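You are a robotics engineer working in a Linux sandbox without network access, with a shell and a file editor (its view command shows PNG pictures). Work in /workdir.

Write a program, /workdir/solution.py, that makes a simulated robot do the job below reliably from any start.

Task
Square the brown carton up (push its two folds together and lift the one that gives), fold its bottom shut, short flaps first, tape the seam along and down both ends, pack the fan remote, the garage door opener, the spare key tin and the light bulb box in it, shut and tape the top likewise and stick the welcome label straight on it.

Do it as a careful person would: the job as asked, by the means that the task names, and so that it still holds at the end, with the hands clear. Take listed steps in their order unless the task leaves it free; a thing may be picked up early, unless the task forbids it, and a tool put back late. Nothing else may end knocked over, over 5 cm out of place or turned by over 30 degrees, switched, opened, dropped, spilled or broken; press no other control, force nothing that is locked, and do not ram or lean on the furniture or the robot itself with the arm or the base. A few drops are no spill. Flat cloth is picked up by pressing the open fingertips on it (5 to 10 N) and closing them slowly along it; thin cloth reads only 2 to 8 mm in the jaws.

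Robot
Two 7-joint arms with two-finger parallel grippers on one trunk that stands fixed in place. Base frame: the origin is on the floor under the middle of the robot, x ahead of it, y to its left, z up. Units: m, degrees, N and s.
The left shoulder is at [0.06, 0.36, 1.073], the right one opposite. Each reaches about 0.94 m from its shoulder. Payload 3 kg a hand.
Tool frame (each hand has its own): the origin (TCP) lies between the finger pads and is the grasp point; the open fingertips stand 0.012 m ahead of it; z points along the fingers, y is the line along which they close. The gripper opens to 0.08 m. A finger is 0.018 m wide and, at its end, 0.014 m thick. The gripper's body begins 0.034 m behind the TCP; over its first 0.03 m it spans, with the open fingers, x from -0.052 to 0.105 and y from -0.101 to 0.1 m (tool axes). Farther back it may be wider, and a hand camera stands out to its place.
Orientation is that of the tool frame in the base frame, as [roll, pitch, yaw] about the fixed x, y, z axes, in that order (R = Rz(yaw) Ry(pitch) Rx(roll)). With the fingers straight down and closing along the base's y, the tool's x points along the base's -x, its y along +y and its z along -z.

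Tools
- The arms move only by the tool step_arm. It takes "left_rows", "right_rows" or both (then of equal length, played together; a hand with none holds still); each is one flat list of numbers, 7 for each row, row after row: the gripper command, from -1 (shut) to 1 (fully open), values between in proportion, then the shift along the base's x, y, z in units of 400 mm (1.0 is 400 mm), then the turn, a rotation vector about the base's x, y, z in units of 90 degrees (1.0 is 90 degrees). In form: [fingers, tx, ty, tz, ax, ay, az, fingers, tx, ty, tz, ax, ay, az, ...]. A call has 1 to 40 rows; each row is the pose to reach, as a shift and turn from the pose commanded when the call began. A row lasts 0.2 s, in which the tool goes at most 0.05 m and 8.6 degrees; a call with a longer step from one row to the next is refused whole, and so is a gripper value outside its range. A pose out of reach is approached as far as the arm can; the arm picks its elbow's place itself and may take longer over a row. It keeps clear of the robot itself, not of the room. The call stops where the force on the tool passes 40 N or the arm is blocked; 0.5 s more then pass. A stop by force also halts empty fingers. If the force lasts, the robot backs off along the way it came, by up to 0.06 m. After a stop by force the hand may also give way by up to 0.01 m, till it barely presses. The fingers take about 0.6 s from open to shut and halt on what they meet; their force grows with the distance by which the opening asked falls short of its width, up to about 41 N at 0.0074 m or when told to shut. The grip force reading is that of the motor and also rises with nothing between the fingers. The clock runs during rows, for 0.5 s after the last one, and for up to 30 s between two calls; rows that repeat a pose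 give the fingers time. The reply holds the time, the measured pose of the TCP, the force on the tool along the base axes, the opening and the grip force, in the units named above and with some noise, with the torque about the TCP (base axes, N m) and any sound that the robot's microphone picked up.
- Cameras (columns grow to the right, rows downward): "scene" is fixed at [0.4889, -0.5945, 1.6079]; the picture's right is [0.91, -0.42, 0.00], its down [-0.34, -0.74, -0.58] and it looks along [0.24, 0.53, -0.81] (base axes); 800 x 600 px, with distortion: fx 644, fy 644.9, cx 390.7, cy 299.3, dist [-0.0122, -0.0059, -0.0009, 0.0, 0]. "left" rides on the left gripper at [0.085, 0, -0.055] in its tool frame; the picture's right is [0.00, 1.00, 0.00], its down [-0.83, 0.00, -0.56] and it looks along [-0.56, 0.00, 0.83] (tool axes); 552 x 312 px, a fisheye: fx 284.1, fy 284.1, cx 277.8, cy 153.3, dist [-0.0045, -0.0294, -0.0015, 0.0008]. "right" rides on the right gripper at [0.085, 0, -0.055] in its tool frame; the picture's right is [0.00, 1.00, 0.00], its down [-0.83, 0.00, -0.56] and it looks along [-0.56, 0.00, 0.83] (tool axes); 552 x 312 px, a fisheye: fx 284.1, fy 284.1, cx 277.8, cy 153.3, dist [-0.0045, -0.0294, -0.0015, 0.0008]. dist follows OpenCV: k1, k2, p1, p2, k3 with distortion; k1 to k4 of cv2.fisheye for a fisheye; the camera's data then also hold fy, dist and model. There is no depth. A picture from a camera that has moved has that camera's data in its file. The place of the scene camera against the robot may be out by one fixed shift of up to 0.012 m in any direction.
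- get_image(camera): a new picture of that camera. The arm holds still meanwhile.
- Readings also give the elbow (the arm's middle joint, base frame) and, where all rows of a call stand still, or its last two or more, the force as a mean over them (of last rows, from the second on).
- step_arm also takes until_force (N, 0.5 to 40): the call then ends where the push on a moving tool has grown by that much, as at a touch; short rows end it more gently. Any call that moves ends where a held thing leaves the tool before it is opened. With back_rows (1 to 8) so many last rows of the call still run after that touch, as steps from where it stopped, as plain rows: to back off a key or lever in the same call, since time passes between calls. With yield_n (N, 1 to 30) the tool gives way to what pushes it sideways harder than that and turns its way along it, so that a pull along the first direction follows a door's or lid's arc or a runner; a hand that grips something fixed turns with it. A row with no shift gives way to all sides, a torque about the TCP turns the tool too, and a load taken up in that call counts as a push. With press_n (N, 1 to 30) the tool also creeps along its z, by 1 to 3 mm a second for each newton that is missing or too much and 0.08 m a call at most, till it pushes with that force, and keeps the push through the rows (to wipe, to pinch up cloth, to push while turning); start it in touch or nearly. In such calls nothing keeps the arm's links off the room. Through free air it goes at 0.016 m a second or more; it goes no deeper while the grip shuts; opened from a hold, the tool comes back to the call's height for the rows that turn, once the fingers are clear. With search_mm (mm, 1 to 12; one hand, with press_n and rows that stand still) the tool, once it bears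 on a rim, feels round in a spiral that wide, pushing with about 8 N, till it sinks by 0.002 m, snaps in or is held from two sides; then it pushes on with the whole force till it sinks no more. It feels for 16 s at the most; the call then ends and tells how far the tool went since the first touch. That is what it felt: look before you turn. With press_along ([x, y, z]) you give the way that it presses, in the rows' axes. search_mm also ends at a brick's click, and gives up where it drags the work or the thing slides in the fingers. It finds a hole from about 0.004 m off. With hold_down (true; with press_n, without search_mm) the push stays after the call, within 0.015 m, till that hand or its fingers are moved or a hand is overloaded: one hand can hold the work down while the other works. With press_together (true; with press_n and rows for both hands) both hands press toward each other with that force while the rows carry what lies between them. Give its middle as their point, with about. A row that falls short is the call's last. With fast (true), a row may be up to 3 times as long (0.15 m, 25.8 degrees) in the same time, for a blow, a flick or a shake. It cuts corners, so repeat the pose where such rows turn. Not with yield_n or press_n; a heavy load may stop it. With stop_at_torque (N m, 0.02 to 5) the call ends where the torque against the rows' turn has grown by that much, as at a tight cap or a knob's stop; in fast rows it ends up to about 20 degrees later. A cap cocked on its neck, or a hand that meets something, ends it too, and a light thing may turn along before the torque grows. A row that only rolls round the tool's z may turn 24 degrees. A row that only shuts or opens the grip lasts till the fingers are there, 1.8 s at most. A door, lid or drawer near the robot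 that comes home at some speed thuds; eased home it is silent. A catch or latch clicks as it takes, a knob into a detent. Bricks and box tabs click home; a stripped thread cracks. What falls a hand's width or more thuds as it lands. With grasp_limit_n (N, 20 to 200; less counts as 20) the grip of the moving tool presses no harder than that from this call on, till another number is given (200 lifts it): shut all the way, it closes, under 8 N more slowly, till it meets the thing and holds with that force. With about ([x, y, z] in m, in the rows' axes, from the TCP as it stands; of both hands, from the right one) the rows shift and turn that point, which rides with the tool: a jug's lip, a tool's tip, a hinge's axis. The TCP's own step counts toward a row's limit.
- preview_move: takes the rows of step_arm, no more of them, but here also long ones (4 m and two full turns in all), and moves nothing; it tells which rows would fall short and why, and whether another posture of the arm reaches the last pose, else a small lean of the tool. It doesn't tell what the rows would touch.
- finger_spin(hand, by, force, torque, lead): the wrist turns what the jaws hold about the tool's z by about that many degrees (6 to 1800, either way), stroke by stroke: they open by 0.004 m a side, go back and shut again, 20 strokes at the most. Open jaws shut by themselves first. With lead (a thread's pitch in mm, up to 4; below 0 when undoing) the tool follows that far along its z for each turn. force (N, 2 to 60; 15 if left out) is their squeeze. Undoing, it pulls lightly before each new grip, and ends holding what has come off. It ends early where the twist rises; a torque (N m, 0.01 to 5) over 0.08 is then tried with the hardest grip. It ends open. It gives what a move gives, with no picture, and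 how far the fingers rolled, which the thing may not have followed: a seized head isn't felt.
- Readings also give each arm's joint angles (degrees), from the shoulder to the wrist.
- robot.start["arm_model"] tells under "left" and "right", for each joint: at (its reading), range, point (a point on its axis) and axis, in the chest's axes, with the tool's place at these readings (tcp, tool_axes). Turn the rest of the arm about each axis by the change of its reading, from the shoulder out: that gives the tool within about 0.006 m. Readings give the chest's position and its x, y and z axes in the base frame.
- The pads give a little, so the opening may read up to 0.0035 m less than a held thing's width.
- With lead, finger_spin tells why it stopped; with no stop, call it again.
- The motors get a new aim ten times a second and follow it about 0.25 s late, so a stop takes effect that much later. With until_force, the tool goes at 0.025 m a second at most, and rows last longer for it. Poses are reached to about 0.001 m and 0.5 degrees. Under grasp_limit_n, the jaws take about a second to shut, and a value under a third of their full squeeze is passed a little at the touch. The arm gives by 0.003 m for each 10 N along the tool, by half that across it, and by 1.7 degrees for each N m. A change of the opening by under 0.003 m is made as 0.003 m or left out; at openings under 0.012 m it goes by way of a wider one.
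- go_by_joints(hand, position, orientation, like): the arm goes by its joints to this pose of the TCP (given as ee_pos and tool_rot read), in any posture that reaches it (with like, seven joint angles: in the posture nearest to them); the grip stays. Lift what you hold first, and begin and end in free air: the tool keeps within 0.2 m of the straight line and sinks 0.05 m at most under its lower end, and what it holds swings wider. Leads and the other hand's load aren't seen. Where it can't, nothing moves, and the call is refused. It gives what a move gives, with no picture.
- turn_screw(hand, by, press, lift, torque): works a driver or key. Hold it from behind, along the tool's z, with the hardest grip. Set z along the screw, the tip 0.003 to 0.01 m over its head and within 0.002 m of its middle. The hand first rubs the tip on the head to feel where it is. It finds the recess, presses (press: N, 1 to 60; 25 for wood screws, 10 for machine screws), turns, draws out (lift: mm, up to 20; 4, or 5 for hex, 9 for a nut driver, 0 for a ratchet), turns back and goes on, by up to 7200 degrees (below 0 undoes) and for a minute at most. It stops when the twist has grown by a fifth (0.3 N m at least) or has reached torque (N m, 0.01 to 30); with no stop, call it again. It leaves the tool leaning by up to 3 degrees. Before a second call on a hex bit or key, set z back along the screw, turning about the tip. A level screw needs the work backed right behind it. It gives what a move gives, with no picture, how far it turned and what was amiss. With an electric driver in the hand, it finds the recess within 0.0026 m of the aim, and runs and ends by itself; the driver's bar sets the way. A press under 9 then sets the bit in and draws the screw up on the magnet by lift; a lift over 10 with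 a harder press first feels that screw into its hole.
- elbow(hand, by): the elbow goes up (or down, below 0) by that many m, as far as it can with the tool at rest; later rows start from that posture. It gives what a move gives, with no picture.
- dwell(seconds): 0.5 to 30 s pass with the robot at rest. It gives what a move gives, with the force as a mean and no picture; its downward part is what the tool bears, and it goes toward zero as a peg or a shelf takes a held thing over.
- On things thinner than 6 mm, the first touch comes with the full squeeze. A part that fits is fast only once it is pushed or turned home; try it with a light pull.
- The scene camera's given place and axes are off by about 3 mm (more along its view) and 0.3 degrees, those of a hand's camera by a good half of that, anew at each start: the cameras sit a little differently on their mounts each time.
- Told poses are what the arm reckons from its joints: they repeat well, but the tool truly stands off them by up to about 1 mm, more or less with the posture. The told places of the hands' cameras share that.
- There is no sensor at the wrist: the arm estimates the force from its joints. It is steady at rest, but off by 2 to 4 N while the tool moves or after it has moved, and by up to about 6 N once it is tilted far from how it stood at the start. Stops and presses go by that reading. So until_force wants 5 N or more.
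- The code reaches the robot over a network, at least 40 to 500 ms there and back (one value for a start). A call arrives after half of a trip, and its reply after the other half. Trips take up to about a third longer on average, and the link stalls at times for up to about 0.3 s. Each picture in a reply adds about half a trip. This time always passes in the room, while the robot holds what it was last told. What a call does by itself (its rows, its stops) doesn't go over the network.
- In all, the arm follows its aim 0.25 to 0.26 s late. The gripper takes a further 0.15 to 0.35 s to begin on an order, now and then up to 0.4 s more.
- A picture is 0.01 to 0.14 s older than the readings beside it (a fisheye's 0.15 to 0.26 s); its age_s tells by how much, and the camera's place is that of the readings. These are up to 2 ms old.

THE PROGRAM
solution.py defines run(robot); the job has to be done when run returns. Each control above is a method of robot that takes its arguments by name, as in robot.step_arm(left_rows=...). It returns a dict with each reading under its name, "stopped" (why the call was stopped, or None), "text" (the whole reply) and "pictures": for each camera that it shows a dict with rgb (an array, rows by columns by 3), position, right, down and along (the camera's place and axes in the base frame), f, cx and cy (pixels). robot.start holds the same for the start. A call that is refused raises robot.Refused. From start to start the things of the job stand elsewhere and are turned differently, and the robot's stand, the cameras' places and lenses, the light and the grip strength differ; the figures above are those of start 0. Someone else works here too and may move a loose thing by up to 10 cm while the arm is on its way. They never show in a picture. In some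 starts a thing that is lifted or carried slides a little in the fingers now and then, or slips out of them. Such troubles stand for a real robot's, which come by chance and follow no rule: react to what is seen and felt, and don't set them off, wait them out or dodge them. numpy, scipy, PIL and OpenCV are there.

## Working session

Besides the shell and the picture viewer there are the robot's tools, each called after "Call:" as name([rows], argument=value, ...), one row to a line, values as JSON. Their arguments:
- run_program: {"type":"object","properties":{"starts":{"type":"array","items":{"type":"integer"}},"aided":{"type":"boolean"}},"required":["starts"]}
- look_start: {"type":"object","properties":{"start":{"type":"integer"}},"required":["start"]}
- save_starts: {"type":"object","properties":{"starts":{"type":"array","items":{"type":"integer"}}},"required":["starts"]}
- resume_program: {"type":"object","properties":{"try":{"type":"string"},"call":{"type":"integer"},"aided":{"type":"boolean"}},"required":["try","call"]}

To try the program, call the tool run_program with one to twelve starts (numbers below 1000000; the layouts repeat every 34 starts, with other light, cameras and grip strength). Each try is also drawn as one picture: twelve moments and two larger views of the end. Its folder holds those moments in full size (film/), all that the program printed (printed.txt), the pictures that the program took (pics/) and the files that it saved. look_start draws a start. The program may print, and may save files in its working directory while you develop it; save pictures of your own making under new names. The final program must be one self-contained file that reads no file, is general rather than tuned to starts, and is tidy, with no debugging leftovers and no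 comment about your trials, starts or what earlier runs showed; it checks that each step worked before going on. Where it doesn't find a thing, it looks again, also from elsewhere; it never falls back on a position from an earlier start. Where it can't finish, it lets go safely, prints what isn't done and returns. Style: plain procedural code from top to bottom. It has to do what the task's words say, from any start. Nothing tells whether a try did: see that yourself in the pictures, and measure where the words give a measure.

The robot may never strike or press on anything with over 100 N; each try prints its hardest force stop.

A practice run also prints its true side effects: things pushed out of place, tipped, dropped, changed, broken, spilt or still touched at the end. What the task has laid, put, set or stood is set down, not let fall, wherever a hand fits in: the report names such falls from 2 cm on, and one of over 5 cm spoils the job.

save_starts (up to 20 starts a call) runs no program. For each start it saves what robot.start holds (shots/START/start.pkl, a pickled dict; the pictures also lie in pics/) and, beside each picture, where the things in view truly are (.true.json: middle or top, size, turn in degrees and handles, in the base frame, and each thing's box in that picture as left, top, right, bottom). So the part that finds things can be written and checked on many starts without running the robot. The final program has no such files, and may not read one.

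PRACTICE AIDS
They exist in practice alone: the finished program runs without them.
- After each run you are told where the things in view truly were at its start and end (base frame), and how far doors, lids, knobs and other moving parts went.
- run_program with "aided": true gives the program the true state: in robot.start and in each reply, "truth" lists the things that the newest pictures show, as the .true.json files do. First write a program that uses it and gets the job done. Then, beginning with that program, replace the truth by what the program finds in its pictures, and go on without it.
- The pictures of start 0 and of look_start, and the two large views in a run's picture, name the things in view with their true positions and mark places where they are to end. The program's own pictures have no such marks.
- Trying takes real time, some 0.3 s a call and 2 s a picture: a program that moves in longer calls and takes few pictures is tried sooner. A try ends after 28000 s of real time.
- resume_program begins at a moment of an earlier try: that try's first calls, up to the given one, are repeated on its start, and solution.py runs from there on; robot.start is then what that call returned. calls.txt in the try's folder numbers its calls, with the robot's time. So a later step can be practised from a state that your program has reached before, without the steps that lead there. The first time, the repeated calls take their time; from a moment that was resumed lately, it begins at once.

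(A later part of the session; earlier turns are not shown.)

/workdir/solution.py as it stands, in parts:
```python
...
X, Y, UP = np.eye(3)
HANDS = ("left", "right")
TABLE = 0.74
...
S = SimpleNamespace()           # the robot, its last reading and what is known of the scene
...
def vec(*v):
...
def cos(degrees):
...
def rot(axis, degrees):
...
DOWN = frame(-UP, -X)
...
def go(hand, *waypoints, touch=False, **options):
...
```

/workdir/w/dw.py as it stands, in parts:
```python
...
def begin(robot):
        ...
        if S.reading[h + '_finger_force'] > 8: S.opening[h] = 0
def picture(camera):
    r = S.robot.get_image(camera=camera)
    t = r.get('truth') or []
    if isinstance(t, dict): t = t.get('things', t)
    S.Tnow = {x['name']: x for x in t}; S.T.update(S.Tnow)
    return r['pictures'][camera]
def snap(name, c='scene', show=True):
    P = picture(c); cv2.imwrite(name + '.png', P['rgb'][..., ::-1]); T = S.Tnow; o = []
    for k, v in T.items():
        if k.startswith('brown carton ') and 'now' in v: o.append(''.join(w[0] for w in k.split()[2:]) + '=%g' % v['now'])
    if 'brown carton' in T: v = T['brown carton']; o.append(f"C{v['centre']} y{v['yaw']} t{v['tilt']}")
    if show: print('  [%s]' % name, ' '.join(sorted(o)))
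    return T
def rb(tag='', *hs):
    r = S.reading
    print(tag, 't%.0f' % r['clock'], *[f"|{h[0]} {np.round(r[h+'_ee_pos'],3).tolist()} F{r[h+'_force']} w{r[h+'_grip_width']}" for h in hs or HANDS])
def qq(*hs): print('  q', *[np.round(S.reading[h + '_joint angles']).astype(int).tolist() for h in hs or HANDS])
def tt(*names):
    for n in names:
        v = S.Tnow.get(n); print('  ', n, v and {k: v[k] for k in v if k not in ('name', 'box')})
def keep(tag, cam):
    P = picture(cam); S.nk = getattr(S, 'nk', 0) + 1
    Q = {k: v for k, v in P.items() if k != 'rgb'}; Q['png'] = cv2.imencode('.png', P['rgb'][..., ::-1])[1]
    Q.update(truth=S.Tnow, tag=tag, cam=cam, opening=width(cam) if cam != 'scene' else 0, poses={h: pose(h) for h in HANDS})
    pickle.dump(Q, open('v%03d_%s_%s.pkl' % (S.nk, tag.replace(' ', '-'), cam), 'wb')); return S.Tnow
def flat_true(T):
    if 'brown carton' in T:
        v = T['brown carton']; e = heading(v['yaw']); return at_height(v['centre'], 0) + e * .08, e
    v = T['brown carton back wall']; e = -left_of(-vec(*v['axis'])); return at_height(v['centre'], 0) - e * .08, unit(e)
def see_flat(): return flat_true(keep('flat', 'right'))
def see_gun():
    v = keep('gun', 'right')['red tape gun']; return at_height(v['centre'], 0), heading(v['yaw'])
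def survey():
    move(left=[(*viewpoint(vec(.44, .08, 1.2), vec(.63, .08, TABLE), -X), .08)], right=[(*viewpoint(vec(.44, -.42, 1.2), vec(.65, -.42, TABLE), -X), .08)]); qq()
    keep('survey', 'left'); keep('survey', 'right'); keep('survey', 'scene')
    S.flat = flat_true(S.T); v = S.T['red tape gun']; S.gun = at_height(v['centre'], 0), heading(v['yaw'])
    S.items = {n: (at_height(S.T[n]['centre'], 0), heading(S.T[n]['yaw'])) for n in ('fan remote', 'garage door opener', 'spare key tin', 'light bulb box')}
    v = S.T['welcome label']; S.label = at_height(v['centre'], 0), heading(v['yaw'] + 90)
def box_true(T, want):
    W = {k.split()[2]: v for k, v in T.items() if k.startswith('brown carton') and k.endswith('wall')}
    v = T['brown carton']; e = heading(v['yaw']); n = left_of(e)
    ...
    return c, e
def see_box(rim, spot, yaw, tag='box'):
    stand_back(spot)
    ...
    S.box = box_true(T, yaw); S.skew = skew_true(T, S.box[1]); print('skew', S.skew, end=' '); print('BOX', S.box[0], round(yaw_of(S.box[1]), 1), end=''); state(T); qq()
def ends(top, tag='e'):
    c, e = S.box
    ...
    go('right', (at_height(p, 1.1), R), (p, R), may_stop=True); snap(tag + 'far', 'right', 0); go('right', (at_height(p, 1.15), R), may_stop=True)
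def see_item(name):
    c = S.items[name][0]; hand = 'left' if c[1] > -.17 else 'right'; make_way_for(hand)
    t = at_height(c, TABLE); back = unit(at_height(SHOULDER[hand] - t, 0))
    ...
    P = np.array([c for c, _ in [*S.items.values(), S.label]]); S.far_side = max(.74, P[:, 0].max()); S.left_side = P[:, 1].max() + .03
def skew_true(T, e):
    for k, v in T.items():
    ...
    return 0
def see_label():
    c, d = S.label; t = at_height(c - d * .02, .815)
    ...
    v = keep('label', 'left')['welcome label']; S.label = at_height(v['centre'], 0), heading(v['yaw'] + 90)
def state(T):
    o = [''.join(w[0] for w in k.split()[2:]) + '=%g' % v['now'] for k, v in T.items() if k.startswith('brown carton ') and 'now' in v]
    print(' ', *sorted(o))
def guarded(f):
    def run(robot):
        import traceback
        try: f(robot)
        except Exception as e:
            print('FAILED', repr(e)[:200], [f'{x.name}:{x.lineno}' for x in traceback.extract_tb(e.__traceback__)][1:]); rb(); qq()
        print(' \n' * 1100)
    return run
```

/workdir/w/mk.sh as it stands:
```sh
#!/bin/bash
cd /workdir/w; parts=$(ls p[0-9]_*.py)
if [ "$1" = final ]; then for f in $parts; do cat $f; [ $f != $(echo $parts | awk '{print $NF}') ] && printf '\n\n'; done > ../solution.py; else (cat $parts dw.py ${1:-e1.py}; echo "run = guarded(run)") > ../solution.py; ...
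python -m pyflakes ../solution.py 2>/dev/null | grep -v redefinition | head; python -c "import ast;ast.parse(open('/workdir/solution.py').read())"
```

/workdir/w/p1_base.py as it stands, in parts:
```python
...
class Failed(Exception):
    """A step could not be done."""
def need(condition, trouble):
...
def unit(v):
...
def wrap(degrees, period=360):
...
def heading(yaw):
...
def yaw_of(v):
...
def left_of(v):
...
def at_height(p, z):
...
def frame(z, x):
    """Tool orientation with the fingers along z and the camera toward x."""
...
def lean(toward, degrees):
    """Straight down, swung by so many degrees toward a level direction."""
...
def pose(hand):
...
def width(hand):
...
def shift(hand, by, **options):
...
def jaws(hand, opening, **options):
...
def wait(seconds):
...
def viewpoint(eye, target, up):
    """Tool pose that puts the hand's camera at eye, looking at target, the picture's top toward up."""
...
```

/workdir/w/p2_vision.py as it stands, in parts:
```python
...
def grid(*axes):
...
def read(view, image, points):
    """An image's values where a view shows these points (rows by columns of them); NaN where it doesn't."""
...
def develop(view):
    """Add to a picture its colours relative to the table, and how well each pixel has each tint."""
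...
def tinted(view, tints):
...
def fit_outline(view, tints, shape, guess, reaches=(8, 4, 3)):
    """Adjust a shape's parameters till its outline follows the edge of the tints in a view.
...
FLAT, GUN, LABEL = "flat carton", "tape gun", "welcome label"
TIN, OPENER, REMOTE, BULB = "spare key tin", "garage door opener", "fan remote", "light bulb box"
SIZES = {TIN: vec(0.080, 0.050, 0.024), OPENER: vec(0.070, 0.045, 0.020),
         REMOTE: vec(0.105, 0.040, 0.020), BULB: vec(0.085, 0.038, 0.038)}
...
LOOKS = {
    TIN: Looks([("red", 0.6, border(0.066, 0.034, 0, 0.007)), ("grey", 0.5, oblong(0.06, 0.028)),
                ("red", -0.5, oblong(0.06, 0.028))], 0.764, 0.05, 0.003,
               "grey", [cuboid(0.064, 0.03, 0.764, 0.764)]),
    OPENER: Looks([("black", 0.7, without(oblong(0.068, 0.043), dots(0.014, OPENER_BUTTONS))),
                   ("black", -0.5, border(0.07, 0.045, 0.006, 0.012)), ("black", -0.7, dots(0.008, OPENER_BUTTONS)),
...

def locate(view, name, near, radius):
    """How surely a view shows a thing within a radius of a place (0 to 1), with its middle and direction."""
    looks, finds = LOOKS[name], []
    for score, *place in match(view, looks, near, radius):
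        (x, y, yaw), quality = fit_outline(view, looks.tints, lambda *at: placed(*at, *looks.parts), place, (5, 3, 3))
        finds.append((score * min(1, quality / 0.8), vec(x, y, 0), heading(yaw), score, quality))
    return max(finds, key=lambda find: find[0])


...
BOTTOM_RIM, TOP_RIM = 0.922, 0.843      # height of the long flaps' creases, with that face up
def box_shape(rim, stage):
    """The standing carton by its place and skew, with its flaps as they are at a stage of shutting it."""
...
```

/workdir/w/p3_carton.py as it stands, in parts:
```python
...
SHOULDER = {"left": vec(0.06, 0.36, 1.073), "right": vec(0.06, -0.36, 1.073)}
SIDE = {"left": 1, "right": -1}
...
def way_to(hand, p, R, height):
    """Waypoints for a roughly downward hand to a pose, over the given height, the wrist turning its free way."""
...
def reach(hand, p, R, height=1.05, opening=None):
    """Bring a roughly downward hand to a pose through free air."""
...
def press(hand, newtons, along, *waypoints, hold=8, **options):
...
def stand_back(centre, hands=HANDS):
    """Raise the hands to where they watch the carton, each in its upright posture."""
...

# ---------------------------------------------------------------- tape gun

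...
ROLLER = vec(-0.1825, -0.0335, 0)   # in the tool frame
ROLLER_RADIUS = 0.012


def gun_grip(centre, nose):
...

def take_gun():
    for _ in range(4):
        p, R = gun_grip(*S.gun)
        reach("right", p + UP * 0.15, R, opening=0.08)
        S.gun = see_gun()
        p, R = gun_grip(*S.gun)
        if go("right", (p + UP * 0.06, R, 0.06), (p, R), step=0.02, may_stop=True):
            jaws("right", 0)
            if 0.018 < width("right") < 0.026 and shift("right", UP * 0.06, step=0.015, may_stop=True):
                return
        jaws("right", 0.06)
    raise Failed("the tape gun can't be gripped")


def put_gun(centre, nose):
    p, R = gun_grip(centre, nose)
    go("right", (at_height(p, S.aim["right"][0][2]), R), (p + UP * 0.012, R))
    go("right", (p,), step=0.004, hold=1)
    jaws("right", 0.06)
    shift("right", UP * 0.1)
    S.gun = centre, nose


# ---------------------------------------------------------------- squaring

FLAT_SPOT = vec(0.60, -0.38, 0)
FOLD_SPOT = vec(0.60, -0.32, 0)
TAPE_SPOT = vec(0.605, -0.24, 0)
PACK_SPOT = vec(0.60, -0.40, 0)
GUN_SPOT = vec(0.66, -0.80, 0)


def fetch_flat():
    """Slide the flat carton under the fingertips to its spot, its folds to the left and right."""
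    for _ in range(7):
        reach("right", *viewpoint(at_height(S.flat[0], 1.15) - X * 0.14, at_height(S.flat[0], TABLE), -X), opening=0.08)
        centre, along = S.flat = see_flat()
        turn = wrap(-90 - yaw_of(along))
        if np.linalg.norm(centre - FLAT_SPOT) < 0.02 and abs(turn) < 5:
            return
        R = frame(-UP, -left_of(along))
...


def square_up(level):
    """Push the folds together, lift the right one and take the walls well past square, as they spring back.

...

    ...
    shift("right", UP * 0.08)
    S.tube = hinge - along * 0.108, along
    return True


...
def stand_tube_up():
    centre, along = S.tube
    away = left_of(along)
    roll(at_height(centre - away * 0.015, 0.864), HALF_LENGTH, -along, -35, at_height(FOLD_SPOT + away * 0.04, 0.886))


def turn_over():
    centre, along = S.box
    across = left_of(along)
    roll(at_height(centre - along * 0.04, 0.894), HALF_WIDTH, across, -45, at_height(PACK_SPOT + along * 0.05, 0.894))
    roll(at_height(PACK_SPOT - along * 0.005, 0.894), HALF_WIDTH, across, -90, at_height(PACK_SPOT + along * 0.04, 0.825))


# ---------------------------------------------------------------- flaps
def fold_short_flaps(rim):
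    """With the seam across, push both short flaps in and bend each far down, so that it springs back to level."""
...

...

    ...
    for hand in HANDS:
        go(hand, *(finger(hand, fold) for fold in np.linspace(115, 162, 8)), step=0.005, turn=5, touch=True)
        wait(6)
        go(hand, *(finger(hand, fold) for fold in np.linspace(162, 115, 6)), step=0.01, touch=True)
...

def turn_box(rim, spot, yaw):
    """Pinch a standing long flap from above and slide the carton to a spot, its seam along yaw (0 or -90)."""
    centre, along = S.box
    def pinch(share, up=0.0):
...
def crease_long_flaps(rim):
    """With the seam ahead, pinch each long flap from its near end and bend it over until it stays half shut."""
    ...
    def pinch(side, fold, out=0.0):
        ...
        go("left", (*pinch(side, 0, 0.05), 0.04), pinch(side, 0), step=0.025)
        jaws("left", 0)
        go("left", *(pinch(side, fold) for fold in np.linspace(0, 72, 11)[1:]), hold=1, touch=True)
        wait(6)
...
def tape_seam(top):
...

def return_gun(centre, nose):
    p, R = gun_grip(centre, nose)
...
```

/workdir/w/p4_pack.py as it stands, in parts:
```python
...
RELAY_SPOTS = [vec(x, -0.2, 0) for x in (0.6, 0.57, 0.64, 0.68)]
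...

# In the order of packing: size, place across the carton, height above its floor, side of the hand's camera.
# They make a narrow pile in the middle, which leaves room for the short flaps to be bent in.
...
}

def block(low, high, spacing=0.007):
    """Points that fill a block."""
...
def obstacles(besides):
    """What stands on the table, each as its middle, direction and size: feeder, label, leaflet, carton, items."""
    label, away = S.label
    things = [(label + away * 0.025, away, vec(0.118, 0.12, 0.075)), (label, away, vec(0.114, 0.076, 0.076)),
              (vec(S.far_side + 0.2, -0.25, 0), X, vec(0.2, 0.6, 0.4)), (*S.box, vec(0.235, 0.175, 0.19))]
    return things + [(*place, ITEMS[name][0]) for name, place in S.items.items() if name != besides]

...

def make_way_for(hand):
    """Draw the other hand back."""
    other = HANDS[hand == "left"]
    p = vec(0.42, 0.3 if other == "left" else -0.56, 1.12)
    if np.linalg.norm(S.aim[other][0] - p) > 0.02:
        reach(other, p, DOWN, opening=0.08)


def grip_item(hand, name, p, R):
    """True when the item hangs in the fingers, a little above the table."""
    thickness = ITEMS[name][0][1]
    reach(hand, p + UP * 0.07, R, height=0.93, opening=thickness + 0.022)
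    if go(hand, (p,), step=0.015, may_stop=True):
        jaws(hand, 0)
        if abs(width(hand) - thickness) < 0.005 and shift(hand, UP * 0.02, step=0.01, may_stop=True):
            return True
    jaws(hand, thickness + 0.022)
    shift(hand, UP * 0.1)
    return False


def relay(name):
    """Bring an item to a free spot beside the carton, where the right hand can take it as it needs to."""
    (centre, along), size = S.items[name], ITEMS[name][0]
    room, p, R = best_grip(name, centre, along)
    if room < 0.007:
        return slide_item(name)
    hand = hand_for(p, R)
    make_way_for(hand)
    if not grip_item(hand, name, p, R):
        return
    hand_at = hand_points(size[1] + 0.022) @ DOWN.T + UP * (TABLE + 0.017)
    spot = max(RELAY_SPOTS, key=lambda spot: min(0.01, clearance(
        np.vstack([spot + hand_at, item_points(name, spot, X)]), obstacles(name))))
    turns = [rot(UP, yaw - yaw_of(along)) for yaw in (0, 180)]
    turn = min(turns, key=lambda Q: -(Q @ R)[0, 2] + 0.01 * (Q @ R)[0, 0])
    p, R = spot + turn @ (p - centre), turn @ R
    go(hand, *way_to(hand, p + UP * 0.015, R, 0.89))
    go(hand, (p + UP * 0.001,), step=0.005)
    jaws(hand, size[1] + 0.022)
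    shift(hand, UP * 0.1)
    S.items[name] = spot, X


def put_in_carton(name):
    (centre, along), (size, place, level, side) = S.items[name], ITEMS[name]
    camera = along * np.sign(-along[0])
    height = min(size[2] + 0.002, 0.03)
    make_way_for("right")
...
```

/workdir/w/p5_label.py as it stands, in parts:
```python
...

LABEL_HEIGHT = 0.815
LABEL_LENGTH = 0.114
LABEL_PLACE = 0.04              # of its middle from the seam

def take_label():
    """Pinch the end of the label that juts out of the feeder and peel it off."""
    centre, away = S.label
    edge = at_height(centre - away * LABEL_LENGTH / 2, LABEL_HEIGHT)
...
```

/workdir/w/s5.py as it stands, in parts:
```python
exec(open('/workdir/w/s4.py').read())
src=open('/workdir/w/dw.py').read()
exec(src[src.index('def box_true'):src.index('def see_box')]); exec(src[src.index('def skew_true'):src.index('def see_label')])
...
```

```bash
cd /workdir; cp w/p3_carton.py w/old_p3.txt; cp w/p4_pack.py w/old_p4.txt; cp w/p5_label.py w/old_p5.txt; cp w/dw.py w/old_dw.txt
python - <<'E'
import re
s=open('w/p2_vision.py').read()
s=s.replace("heading(yaw), score, quality))","heading(yaw)))")
s=s.replace('''def locate(view, name, near, radius):
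    """How surely a view shows a thing within a radius of a place (0 to 1), with its middle and direction."""
    looks, finds = LOOKS[name], []
''','''def locate(view, name, near, radius, raised=0.0):
    """A thing's middle and direction, if a view shows it within a radius of a place and raised so far off the table."""
    looks, finds = LOOKS[name], []
    view = {**view, "position": view["position"] - UP * raised}
''')
s=s.replace('''    return max(finds, key=lambda find: find[0])
''','''    sure, centre, along = max(finds, key=lambda find: find[0])
    dbg('   locate', name, 'sure %.2f' % sure, centre[:2], round(yaw_of(along), 1), err(name, centre, along))
    if name == FLAT:
        slots = [centre - along * 0.03 * way + left_of(along) * np.r_[-0.12:-0.06:0.005, 0.06:0.12:0.005][:, None] for way in (1, -1)]
        darkness = [np.nanmean(read(view, view["colour"], slot[:, None] + along * np.arange(-0.008, 0.009, 0.001)[:, None] + UP * 0.751).min(1))
                    for slot in slots]
        along = along if darkness[0] < darkness[1] else -along
    return (centre, along) if sure > 0.6 else None


def share(views, tints, points):
    """How much of these points have the tints, in the view that shows it best."""
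    return max(np.nan_to_num(read(view, tinted(view, tints), np.reshape(points, (1, -1, 3)))).mean() for view in views)
''')
s+='''

def locate_carton(views, shape, centre, along):
    """The carton's middle, direction and skew, if the views agree on them; the search spreads out from a guess."""
    for dx, dy in sorted(itertools.product((0, -0.055, 0.055, -0.11, 0.11), repeat=2), key=np.linalg.norm):
        guess = centre[0] + dx, centre[1] + dy, yaw_of(along), 0
        best = max((fit_outline(view, "card tape", shape, guess, (24, 16, 10, 5)) for view in views), key=lambda fit: fit[1])[0]
        values, qualities = map(np.array, zip(*(fit_outline(view, "card tape", shape, best) for view in views)))
        dbg('   carton', *values, qualities.round(2))
        if qualities.mean() > 0.65 and np.ptp(values[:, :2], axis=0).max() < 0.02:
            x, y, yaw, skew = values.mean(0)
            return vec(x, y, 0), heading(yaw), skew
'''
open('w/p2_vision.py','w').write(s)

s=open('w/p3_carton.py').read()
a=s.index('# ---------------------------------------------------------------- tape gun'); 
looking='''def make_way_for(hand):
    """Draw the other hand back."""
    other = HANDS[hand == "left"]
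    p = vec(0.42, 0.3 if other == "left" else -0.56, 1.12)
    if SIDE[other] * (p - S.aim[other][0])[1] > 0.1:
        reach(other, p, DOWN, opening=0.08)


def let_go():
    """Set down whatever the hands hold, and raise them."""
    for hand in HANDS:
        if S.opening[hand] == 0 and width(hand) > 0.012:
            go(hand, (at_height(pose(hand)[0], 0.76),), until_force=7, may_stop=True)
        jaws(hand, min(0.08, width(hand) + 0.02), may_stop=True)
        go(hand, (at_height(S.aim[hand][0], max(1.08, S.aim[hand][0][2])),), step=0.02, may_stop=True)


def attempt(step, *arguments, tries=3):
    """Do a step; when it fails, let go and begin it afresh."""
    for left in reversed(range(tries)):
        try:
            return step(*arguments)
        except Failed as trouble:
            if not left:
                raise
            print(f"{trouble}; trying again"); where(trouble)
            let_go()


# ---------------------------------------------------------------- looking

LOOKOUTS = [("left", vec(0.65, 0.08, TABLE)), ("right", vec(0.66, -0.42, TABLE)), ("left", vec(0.76, 0.17, TABLE)),
            ("left", vec(0.72, -0.12, TABLE)), ("right", vec(0.6, -0.2, TABLE)), ("right", vec(0.66, -0.72, TABLE))]


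def look(hand):
    return develop(picture(hand))


def look_down(hand, target, height):
    """A picture of a place from that high above it, from the side of the hand's shoulder."""
    back = at_height(SHOULDER[hand] - target, 0)
    eye = target + unit(back) * max(0.4 * height, np.linalg.norm(back) - 0.58) + UP * height
    make_way_for(hand)
    reach(hand, *viewpoint(eye, target, back), height=1.0, opening=0.08)
    return look(hand)


def search(*names):
    """Look over the table from one place after another till the things are found."""
    missing = set(names)
    for hand, target in LOOKOUTS:
        view = look_down(hand, target, 0.44)
        for name in sorted(missing):
            place = locate(view, name, target, 0.26)
            if place:
                S.places[name] = place
                missing.remove(name)
        if not missing:
            return
    raise Failed(f"the {' and the '.join(sorted(missing))} can't be found")


def see(name, height=0.27):
    """Look at a thing from close by, following it if it isn't where it was, and give its middle and direction."""
    for _ in range(4):
        last = S.places[name][0]
        hand = "right" if name in (FLAT, GUN) or last[1] < -0.17 else "left"
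        place = locate(look_down(hand, at_height(last, LOOKS[name].height), height), name, last, 0.14)
        if not place:
            search(name)
            continue
        S.places[name] = place
        if np.linalg.norm(place[0] - last) < 0.05:
            return place
    raise Failed(f"the {name} can't be made out")


def see_carton(shape):
    """Find the opened carton with both hands' cameras, and give their views."""
    for aside in (0 * X, X * 0.05, Y * 0.08, -Y * 0.08):
        stand_back(S.box[0] + aside)
        views = [look(hand) for hand in HANDS]
        found = locate_carton(views, shape, *S.box)
        if found:
            *S.box, S.skew = found; boxerr()
            return views
    raise Failed("the carton isn't to be seen as it should be")


'''
s=s[:a]+looking+s[a:]
a=s.index('def take_gun'); b=s.index('def square_up')
s=s[:a]+'''def take_gun():
    """Grip the tape gun by its handle from above and lift it."""
    p, R = gun_grip(*see(GUN, 0.33))
    reach("right", p + UP * 0.15, R, opening=0.08)
    place = locate(look("right"), GUN, S.places[GUN][0], 0.12)
    need(place, "the tape gun isn't under the hand")
    p, R = gun_grip(*place)
    go("right", (p + UP * 0.06, R, 0.06), (p, R), step=0.02)
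    jaws("right", 0)
    need(0.018 < width("right") < 0.026, "the tape gun's handle isn't in the fingers")
    S.places[GUN] = place
    S.gun_home = S.gun_home or place
    shift("right", UP * 0.06, step=0.015)


def put_gun(centre, nose):
    p, R = gun_grip(centre, nose)
    go("right", (at_height(S.aim["right"][0], 0.95),), (at_height(p, 0.95), R), (p + UP * 0.012, R))
    go("right", (p,), step=0.004, hold=1)
    jaws("right", 0.06)
    shift("right", UP * 0.1)
    S.places[GUN] = centre, nose


def bring_gun(centre, nose):
    """See to it that the tape gun lies at a place."""
    for _ in range(3):
        here, along = see(GUN, 0.33)
        if np.linalg.norm(here - centre) < 0.02 and along @ nose > cos(10):
            return
        take_gun()
        put_gun(centre, nose)
    raise Failed("the tape gun won't lie where it is put")


def parking_place():
    """A free place for the tape gun, out of the way to the right."""
    view = look_down("right", at_height(GUN_SPOTS[0], TABLE), 0.4)
    footprint = grid(np.arange(-0.17, 0.17, 0.005), np.arange(-0.08, 0.08, 0.005), [TABLE + 0.01])
    return max(GUN_SPOTS, key=lambda spot: min(0.96, share([view], "grey red tape card", spot + footprint))), X


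# ---------------------------------------------------------------- squaring

FLAT_SPOT = vec(0.60, -0.38, 0)
FOLD_SPOT = vec(0.60, -0.32, 0)
TAPE_SPOT = vec(0.605, -0.24, 0)
PACK_SPOT = vec(0.60, -0.40, 0)


def fetch_flat():
    """Slide the flat carton under the fingertips to its spot, its folds to the left and right."""
    for _ in range(8):
        centre, along = see(FLAT, 0.42)
        turn = wrap(-90 - yaw_of(along))
        if np.linalg.norm(centre - FLAT_SPOT) < 0.02 and abs(turn) < 5:
            return
        R = frame(-UP, -left_of(along))
        reach("right", at_height(centre + along * 0.03, 0.775), R, height=0.9, opening=0.08)
        press("right", 10, -UP)
        z = S.aim["right"][0][2]
        way = [(at_height(FLAT_SPOT + rot(UP, t) @ along * 0.03, z), rot(UP, 1.25 * t) @ R) for t in np.linspace(0, turn, 4)]
        press("right", 10, -UP, *way, hold=1, step=0.01, turn=4)
        shift("right", UP * 0.04, step=0.01)
        S.places[FLAT] = FLAT_SPOT, -Y
    raise Failed("the flat carton won't slide into place")


'''+s[b:]
s=s.replace('''ROLLER_RADIUS = 0.012
''','''ROLLER_RADIUS = 0.012
GUN_SPOTS = [vec(x, y, 0) for y in (-0.8, -0.77) for x in (0.66, 0.7, 0.63)]
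''')
s=s.replace("    centre, along = S.flat\n","    centre, along = S.places[FLAT]\n").replace("S.tube = hinge","S.box = hinge").replace("centre, along = S.tube","centre, along = S.box")
s=s.replace('''    S.box = hinge - along * 0.108, along
    return True
''','''    S.box = hinge - along * 0.11, along
    return True


def open_carton():
    for level in (0, 0.001, -0.001, 0.002):
        attempt(fetch_flat)
        if square_up(level):
            see_carton(tube_shape)
            return need(abs(S.skew) < 20, "the carton's walls have sprung back")
    raise Failed("the carton's fold doesn't give")
''')
s=s.replace('''at_height(FOLD_SPOT + away * 0.04, 0.886))
''','''at_height(FOLD_SPOT + away * 0.04, 0.886))
    S.box = FOLD_SPOT, along
''')
s=s.replace("across, -45, at_height","across, -80, at_height").replace('''at_height(PACK_SPOT + along * 0.04, 0.825))
''','''at_height(PACK_SPOT + along * 0.04, 0.825))
    S.box = PACK_SPOT, along
''')
s=s.replace('''    jaws("right", 0)
    go("right", *map(pinch, np.linspace(0, 1, 15)[1:]), turn=6)
    jaws("right", 0.04)
    shift("right", UP * 0.09)
''','''    pinch_card("right")
    go("right", *map(pinch, np.linspace(0, 1, 15)[1:]), turn=6)
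    jaws("right", 0.04)
    shift("right", UP * 0.09)
    S.box = spot, heading(-abs(yaw))


def bring_box(rim, stage, spot, yaw):
    """See to it that the carton stands at a spot, its seam along yaw."""
    for _ in range(4):
        see_carton(box_shape(rim, stage))
        if np.linalg.norm(S.box[0] - spot) < 0.02 and abs(wrap(yaw - yaw_of(S.box[1]))) < 6:
            return
        turn_box(rim, spot, yaw)
    raise Failed("the carton won't slide into place")
''')
s=s.replace('''def turn_box(rim''','''def pinch_card(hand):
    jaws(hand, 0); rb('pinch', hand)
    need(0.0008 < width(hand) < 0.008, "the flap isn't between the fingers")


def turn_box(rim''').replace("its seam along yaw (0 or -90).","its seam along yaw.")
s=s.replace('''        jaws("left", 0)
        go("left", *(pinch(side, fold) for fold in np''','''        pinch_card("left")
        go("left", *(pinch(side, fold) for fold in np''')
s=s.replace('''        wait(6)
        go(hand, *(finger''','''        wait(6); rb('short', hand)
        go(hand, *(finger''')
s=s[:s.index('def return_gun')].rstrip()+'\n'
open('w/p3_carton.py','w').write(s)

s=open('w/p4_pack.py').read()
a=s.index('# In the order of packing'); b=s.index('def block')
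s=s[:a]+'''# In the order of packing: place across the carton, height above its floor, side of the hand's camera.
# They make a narrow pile in the middle, which leaves room for the short flaps to be bent in.
PILE = {TIN: (-0.041, 0.0, 1), OPENER: (0.046, 0.0, -1), REMOTE: (-0.016, 0.024, 1), BULB: (-0.016, 0.044, 1)}


'''+s[b:]
s=s.replace('''    label, away = S.label
''','''    label, away = S.places[LABEL]
''').replace('''    return things + [(*place, ITEMS[name][0]) for name, place in S.items.items() if name != besides]''','''    return things + [(*S.places[name], SIZES[name]) for name in PILE if name in S.places and name != besides]''')
s=s.replace("ITEMS[name][0]","SIZES[name]").replace("S.items[","S.places[")
a=s.index('def make_way_for'); b=s.index('def grip_item')
s=s[:a]+s[b:]
a=s.index('def grip_item')
s=s[:a]+'''def grip_item(hand, name, p, R):
    """Take an item across its width and lift it a little."""
    breadth = SIZES[name][1]
    make_way_for(hand)
    reach(hand, p + UP * 0.07, R, height=0.93, opening=breadth + 0.022)
    go(hand, (p,), step=0.015)
    jaws(hand, 0); rb('grip', hand)
    need(abs(width(hand) - breadth) < 0.005, f"the {name} isn't in the fingers")
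    shift(hand, UP * 0.02, step=0.01)


def relay(name):
    """Bring an item to a free spot beside the carton, where the right hand can take it as it needs to."""
    (centre, along), size = S.places[name], SIZES[name]
    room, p, R = best_grip(name, centre, along)
    if room < 0.007:
        return slide_item(name)
    hand = hand_for(p, R)
    grip_item(hand, name, p, R)
    hand_at = hand_points(size[1] + 0.022) @ DOWN.T + UP * (TABLE + 0.017)
    spot = max(RELAY_SPOTS, key=lambda spot: min(0.01, clearance(
        np.vstack([spot + hand_at, item_points(name, spot, X)]), obstacles(name))))
    turns = [rot(UP, yaw - yaw_of(along)) for yaw in (0, 180)]
    turn = min(turns, key=lambda Q: -(Q @ R)[0, 2] + 0.01 * (Q @ R)[0, 0])
    p, R = spot + turn @ (p - centre), turn @ R
    S.places[name] = spot, X
    go(hand, *way_to(hand, p + UP * 0.015, R, 0.89))
    go(hand, (p + UP * 0.001,), step=0.005)
    jaws(hand, size[1] + 0.022)
    shift(hand, UP * 0.1)


def packing_grip(name):
    """The right hand's pose on an item for taking it into the carton, or None where that can't be had."""
    (centre, along), size, (place, _, side) = S.places[name], SIZES[name], PILE[name]
    camera = along * np.sign(-along[0])
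    p = at_height(centre - camera * (HAND_OFFSET + place * side), TABLE + min(size[2] + 0.002, 0.03))
    R = frame(lean(camera, 10), camera)
    if p[1] < -0.14 and 0.52 < p[0] < 0.75 and -camera[0] > cos(30) and clearance(p + hand_points(size[1] + 0.022) @ R.T, obstacles(name)) > 0:
        return p, R


def put_in_carton(name):
    (_, level, side), (middle, seam), (p, R) = PILE[name], S.box, packing_grip(name)
    grip_item("right", name, p, R)
    camera = left_of(seam) * side
    R = frame(lean(camera, 10), camera)
    p = at_height(middle - camera * HAND_OFFSET, max(0.781, CARTON_FLOOR + level + p[2] - TABLE + 0.001))
    go("right", *way_to("right", at_height(p + camera * 0.021, 0.985), R, 0.985),
       (at_height(p + camera * 0.018, 0.935),), (at_height(p, 0.92),))
    go("right", (p + UP * 0.015,), step=0.012, hold=1); rb('low', 'right')
    go("right", (p,), step=0.005, hold=1); rb('in', 'right')
    jaws("right", SIZES[name][1] + 0.016)
    go("right", (p + UP * 0.02,), (at_height(p, 0.93),), (at_height(p, 1.0),), step=0.015)


def is_in_carton(name):
    middle = S.box[0]
    reach("right", *viewpoint(at_height(middle - X * 0.03, 1.12), at_height(middle, 0.76), -X), opening=0.08)
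    view = look("right")
    return any(locate(view, name, middle, 0.08, CARTON_FLOOR - TABLE + level) for level in (PILE[name][1], 0.0))


def pack(name):
    """Bring an item to hand and lay it in the carton."""
    bring_box(TOP_RIM, "open", PACK_SPOT, 0)
    if not (name in S.carried and is_in_carton(name)):
        for _ in range(7):
            see(name)
            if packing_grip(name):
                break
            relay(name)
        need(packing_grip(name), f"the {name} can't be brought to hand")
        S.carried.add(name)
        put_in_carton(name)
        need(is_in_carton(name), f"the {name} isn't in the carton")
    del S.places[name]
'''
open('w/p4_pack.py','w').write(s)

s=open('w/p5_label.py').read()
s=s.replace('''LABEL_HEIGHT = 0.815
LABEL_LENGTH = 0.114
''','').replace("centre, away = S.label","centre, away = see(LABEL, 0.23)")
open('w/p5_label.py','w').write(s)
E
cat > w/p6_run.py <<'E'
# ---------------------------------------------------------------- the job

def survey():
    S.places, S.carried, S.gun_home = {}, set(), None
    search(*LOOKS)
    spread = np.array([S.places[name][0] for name in (LABEL, *PILE)])
    S.far_side, S.left_side = max(0.74, spread[:, 0].max()), spread[:, 1].max() + 0.03
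    S.parking = parking_place()


def fold_short(rim):
    bring_box(rim, "open", FOLD_SPOT, -90)
    fold_short_flaps(rim)


def fold_long(rim):
    bring_box(rim, "short flaps in", TAPE_SPOT, 0)
    crease_long_flaps(rim)
    see_carton(box_shape(rim, "creased"))


def tape(rim, gun_place):
    take_gun()
    tape_seam(rim + 0.002)
    put_gun(*gun_place)
    views = see_carton(box_shape(rim, "shut"))
    centre, along = S.box
    seam = at_height(centre, rim + 0.002) + along * np.linspace(-0.1, 0.1, 21)[:, None]
    dbg('tape share', share(views, "tape", seam))
    need(share(views, "tape", seam) > 0.8, "the seam isn't taped")


def shut_bottom():
    see_carton(tube_shape) if False else None
    stand_tube_up()
    attempt(fold_short, BOTTOM_RIM)
    attempt(fold_long, BOTTOM_RIM)
    tape(BOTTOM_RIM, S.parking)
    turn_over()


def shut_top():
    see_carton(box_shape(TOP_RIM, "open"))
    turn_box(TOP_RIM, FOLD_SPOT, 90)
    attempt(fold_short, TOP_RIM)
    attempt(fold_long, TOP_RIM)
    tape(TOP_RIM, S.gun_home)


def label():
    see_carton(box_shape(TOP_RIM, "shut"))
    take_label()
    stick_label(TOP_RIM + 0.002)
    see_carton(box_shape(TOP_RIM, "shut"))


STEPS = [("finding the things", survey),
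         ("putting the tape gun aside", lambda: attempt(bring_gun, *S.parking)),
         ("squaring the carton up", open_carton),
         ("shutting and taping the bottom", shut_bottom),
         *((f"packing the {name}", lambda name=name: attempt(pack, name)) for name in PILE),
         ("shutting and taping the top", shut_top),
         ("sticking the label on", label),
         ("putting the tape gun back", lambda: attempt(bring_gun, *S.gun_home))]


def run(robot):
    begin(robot)
    for number, (name, step) in enumerate(STEPS):
        try:
            stage(number, name); step()
        except (Failed, robot.Refused) as trouble:
            where(trouble); let_go()
            print(f"Stopped: {trouble}. Not done: {', '.join(name for name, _ in STEPS[number:])}.")
            return
    print("The carton is packed, taped and labelled.")
E
python - <<'E'
s=open('/workdir/w/old_dw.txt').read()
def part(a,b): return s[s.index(a):s.index(b)]
new=s[:s.index('def picture')]+'''def picture(camera):
    r = S.robot.get_image(camera=camera)
    t = r.get('truth') or []
    if isinstance(t, dict): t = t.get('things', t)
    S.Tprev = getattr(S, 'Tnow', {}); S.Tnow = {x['name']: x for x in t}; S.T.update(S.Tnow)
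    P = r['pictures'][camera]; S.nk = getattr(S, 'nk', 0) + 1
    Q = {k: v for k, v in P.items() if k != 'rgb'}; Q['png'] = cv2.imencode('.png', P['rgb'][..., ::-1])[1]
    Q.update(truth=S.Tnow, cam=camera, poses={h: pose(h) for h in HANDS})
    pickle.dump(Q, open('v%03d_%s.pkl' % (S.nk, camera), 'wb')); print('  pic', S.nk, camera)
    return P
def dbg(*a): print(*a)
def where(e):
    import traceback
    print('FAILED', repr(e)[:200], [f'{x.name}:{x.lineno}' for x in traceback.extract_tb(e.__traceback__)][1:]); rb(); qq()
def stage(number, name):
    print('=====', number, name, 't%.0f' % S.reading['clock'], 'call', S.calls)
    pickle.dump({k: v for k, v in vars(S).items() if k in KEEP}, open('state%d.pkl' % number, 'wb'))
KEEP = ('places', 'carried', 'gun_home', 'far_side', 'left_side', 'parking', 'box', 'skew')
def err(name, c, a):
    T = S.Tnow
    if name == FLAT:
        if 'brown carton' not in T: return ''
        t = flat_true(T)
    else:
        v = T.get({GUN: 'red tape gun'}.get(name, name))
        if not v: return ''
        t = at_height(v['centre'], 0), heading(v['yaw'] + 90 * (name == LABEL))
    return 'err %s %.1f' % (((c - t[0])[:2] * 1e3).round(1), wrap(yaw_of(a) - yaw_of(t[1]), 180)) + (' z%.3f tilt %s' % (v['centre'][2], v['tilt']) if name in SIZES else '')
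def boxerr():
    T = {**S.Tprev, **S.Tnow}
    try:
        c, e = box_true(T, yaw_of(S.box[1])); print('BOX', S.box[0][:2], 'yaw %.1f skew %.1f' % (yaw_of(S.box[1]), S.skew), 'err', ((S.box[0] - c)[:2] * 1e3).round(1), '%.1f' % wrap(yaw_of(S.box[1]) - yaw_of(e)), 'true skew', skew_true(T, e), end='')
    except Exception: print('BOX', S.box[0][:2], 'yaw %.1f skew %.1f' % (yaw_of(S.box[1]), S.skew), end='')
    state(T)
class Counting:
    def __init__(self, robot): self.r = robot; S.calls = 0
    def __getattr__(self, k):
        v = getattr(self.r, k)
        if k in ('start', 'Refused'): return v
        def f(**a):
            out = v(**a); S.calls += 1; return out
        return f
'''+part('def snap','def keep')+part('def flat_true','def see_flat')+part('def box_true','def see_box')+part('def ends','def see_item')+part('def skew_true','def see_label')+part('def state','def guarded')+'''def guarded(f):
    def run(robot):
        try: f(Counting(robot))
        except Exception as e: where(e)
        print(' \\n' * 1100)
    return run
'''
open('/workdir/w/dw.py','w').write(new)
E
echo "" > w/e1.py; sed -i '/see_carton(tube_shape) if False/d' w/p6_run.py; ./mk.sh 2>/dev/null || w/mk.sh; cat >> w/off.py <<'E'
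dbg=lambda *a: None
err=lambda *a: ''
E
```

```text
(no output)
```

Call:
run_program(starts=[41,53], aided=true)

```text
start 41: the program ran to its end; ended at 55 s after 38 calls; force stops 0; side effects: none; picture: runs/073_start41/film.png
truly, at the start (base frame, m): brown carton middle [0.623, -0.146, 0.742], turned -88.0 degrees; fan remote middle [0.596, 0.063, 0.75], turned 22.0 degrees; brown carton inside top [0.579, -0.147, 0.823], turned -88.0 degrees; garage door opener middle [0.548, 0.169, 0.75], turned -150.0 degrees; spare key tin middle [0.73, 0.066, 0.752], turned -86.0 degrees; light bulb box middle [0.654, 0.186, 0.759], turned 45.0 degrees; welcome label middle [0.809, 0.13, 0.815], turned -90.0 degrees; brown carton back bottom flap middle [0.537, -0.308, 0.751], turned to 0.0 degrees (shut 90.0, open 0.0); brown carton back wall middle [0.628, -0.306, 0.751], turned to 178.0 degrees (shut 90.0, open 0.0); brown carton right bottom flap middle [0.541, -0.338, 0.745], turned to -0.0 degrees (shut 90.0, open 0.0); brown carton right wall middle [0.629, -0.336, 0.745], turned to 2.0 degrees (shut 90.0, open 0.0); brown carton front bottom flap middle [0.532, -0.149, 0.742], turned to 0.0 degrees (shut 90.0, open 0.0); brown carton left bottom flap middle [0.535, -0.118, 0.748], turned to 0.0 degrees (shut 90.0, open 0.0); brown carton left wall middle [0.622, -0.116, 0.748], turned to 2.0 degrees (shut 90.0, open 0.0); brown carton back top flap middle [0.719, -0.303, 0.751], turned to 0.0 degrees (shut 90.0, open 0.0); globe bulb middle [0.58, 0.488, 0.772], turned -90.0 degrees
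truly, at the end (base frame, m): brown carton middle [0.623, -0.146, 0.742], turned -88.0 degrees; fan remote middle [0.596, 0.063, 0.75], turned 22.0 degrees; brown carton inside top [0.579, -0.147, 0.823], turned -88.0 degrees; garage door opener middle [0.548, 0.169, 0.75], turned -150.0 degrees; spare key tin middle [0.73, 0.066, 0.752], turned -86.0 degrees; light bulb box middle [0.654, 0.186, 0.759], turned 45.0 degrees; welcome label middle [0.809, 0.13, 0.815], turned -90.0 degrees; red tape gun middle [0.664, -0.488, 0.769], turned 7.0 degrees; brown carton right wall middle [0.629, -0.336, 0.745], turned to 2.0 degrees (shut 90.0, open 0.0); brown carton right bottom flap middle [0.541, -0.338, 0.745], turned to -0.0 degrees (shut 90.0, open 0.0); brown carton back wall middle [0.628, -0.306, 0.751], turned to 178.0 degrees (shut 90.0, open 0.0); brown carton back bottom flap middle [0.537, -0.308, 0.751], turned to 0.0 degrees (shut 90.0, open 0.0); brown carton back top flap middle [0.719, -0.303, 0.751], turned to 0.0 degrees (shut 90.0, open 0.0); globe bulb middle [0.58, 0.488, 0.772], turned -90.0 degrees; finial nut middle [0.58, 0.532, 0.774], turned -90.0 degrees
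truly, parts that move: brown carton back bottom flap turns from 90 (shut) to 0 (open) degrees: 0 at the start, 0 to 0 on the way, 0 at the end; brown carton back wall turns from 90 (shut) to 0 (open) degrees: 178 at the start, 178 to 178 on the way, 178 at the end; brown carton right bottom flap turns from 90 (shut) to 0 (open) degrees: -0 at the start, -0 to -0 on the way, -0 at the end; brown carton right wall turns from 90 (shut) to 0 (open) degrees: 2 at the start, 2 to 2 on the way, 2 at the end; brown carton front bottom flap turns from 90 (shut) to 0 (open) degrees: 0 at the start, 0 to 0 on the way, 0 at the end; brown carton left bottom flap turns from 90 (shut) to 0 (open) degrees: 0 at the start, 0 to 0 on the way, 0 at the end; brown carton left wall turns from 90 (shut) to 0 (open) degrees: 2 at the start, 2 to 2 on the way, 2 at the end; brown carton back top flap turns from 90 (shut) to 0 (open) degrees: 0 at the start, 0 to 0 on the way, 0 at the end
nder the hand. Not done: putting the tape gun aside, squaring the carton up, shutting and taping the bottom, packing the spare key tin, packing the garage door opener, packing the fan remote, packing the light bulb box, shutting and taping the top, sticking the label on, putting the tape gun back.

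start 53: the program ran to its end; ended at 318 s after 132 calls; force stops 0; side effects: none; picture: runs/073_start53/film.png
truly, at the start (base frame, m): brown carton middle [0.634, -0.133, 0.742], turned -83.0 degrees; fan remote middle [0.723, 0.176, 0.75], turned -26.0 degrees; brown carton inside top [0.59, -0.139, 0.823], turned -83.0 degrees; garage door opener middle [0.478, 0.138, 0.75], turned 42.0 degrees; spare key tin middle [0.593, 0.082, 0.752], turned 43.0 degrees; light bulb box middle [0.679, 0.067, 0.759], turned -82.0 degrees; welcome label middle [0.821, 0.051, 0.815], turned -100.0 degrees; brown carton back bottom flap middle [0.564, -0.304, 0.751], turned to 0.0 degrees (shut 90.0, open 0.0); brown carton back wall middle [0.654, -0.292, 0.751], turned to 178.0 degrees (shut 90.0, open 0.0); brown carton right bottom flap middle [0.571, -0.333, 0.745], turned to -0.0 degrees (shut 90.0, open 0.0); brown carton right wall middle [0.658, -0.322, 0.745], turned to 2.0 degrees (shut 90.0, open 0.0); brown carton front bottom flap middle [0.543, -0.145, 0.742], turned to 0.0 degrees (shut 90.0, open 0.0); brown carton left bottom flap middle [0.543, -0.115, 0.748], turned to 0.0 degrees (shut 90.0, open 0.0); brown carton back top flap middle [0.745, -0.28, 0.751], turned to 0.0 degrees (shut 90.0, open 0.0); brown carton left wall middle [0.63, -0.103, 0.748], turned to 2.0 degrees (shut 90.0, open 0.0); brown carton front top flap middle [0.724, -0.122, 0.742], turned to 0.0 degrees (shut 90.0, open 0.0)
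truly, at the end (base frame, m): brown carton middle [0.582, -0.316, 0.871], turned 6.0 degrees; fan remote middle [0.723, 0.176, 0.75], turned -26.0 degrees; garage door opener middle [0.478, 0.138, 0.75], turned 42.0 degrees; spare key tin middle [0.593, 0.082, 0.752], turned 43.0 degrees; light bulb box middle [0.679, 0.067, 0.759], turned -82.0 degrees; welcome label middle [0.821, 0.051, 0.815], turned -100.0 degrees; brown carton front bottom flap middle [0.578, -0.284, 0.946], turned to 53.4 degrees (shut 90.0, open 0.0); brown carton back bottom flap middle [0.57, -0.186, 0.946], turned to 53.2 degrees (shut 90.0, open 0.0); brown carton left bottom flap middle [0.503, -0.242, 0.918], turned to 90.6 degrees (shut 90.0, open 0.0); brown carton right bottom flap middle [0.645, -0.227, 0.918], turned to 90.2 degrees (shut 90.0, open 0.0); brown carton left wall middle [0.463, -0.246, 0.871], turned to 89.4 degrees (shut 90.0, open 0.0); brown carton right wall middle [0.685, -0.224, 0.871], turned to 89.4 degrees (shut 90.0, open 0.0); brown carton back wall middle [0.567, -0.153, 0.871], turned to 90.6 degrees (shut 90.0, open 0.0); red tape gun middle [0.721, -0.157, 0.827], turned 101.0 degrees; brown carton left top flap middle [0.463, -0.246, 0.784], turned to 0.0 degrees (shut 90.0, open 0.0); brown carton front top flap middle [0.582, -0.316, 0.78], turned to 0.3 degrees (shut 90.0, open 0.0)
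truly, parts that move: brown carton back bottom flap turns from 90 (shut) to 0 (open) degrees: 0 at the start, 0 to 90.3 on the way, 53.2 at the end; brown carton back wall turns from 90 (shut) to 0 (open) degrees: 178 at the start, 45 to 178 on the way, 90.6 at the end; brown carton right bottom flap turns from 90 (shut) to 0 (open) degrees: -0 at the start, -0 to 150.8 on the way, 90.2 at the end; brown carton right wall turns from 90 (shut) to 0 (open) degrees: 2 at the start, 2 to 135 on the way, 89.4 at the end; brown carton front bottom flap turns from 90 (shut) to 0 (open) degrees: 0 at the start, -0.1 to 90.3 on the way, 53.4 at the end; brown carton left bottom flap turns from 90 (shut) to 0 (open) degrees: 0 at the start, 0 to 151.5 on the way, 90.6 at the end; brown carton back top flap turns from 90 (shut) to 0 (open) degrees: 0 at the start, 0 to 1 on the way, 0.9 at the end; brown carton left wall turns from 90 (shut) to 0 (open) degrees: 2 at the start, 2 to 135 on the way, 89.4 at the end
along as t
Stopped: the tape gun's roller doesn't meet the carton. Not done: shutting and taping the bottom, packing the spare key tin, packing the garage door opener, packing the fan remote, packing the light bulb box, shutting and taping the top, sticking the label on, putting the tape gun back.
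```

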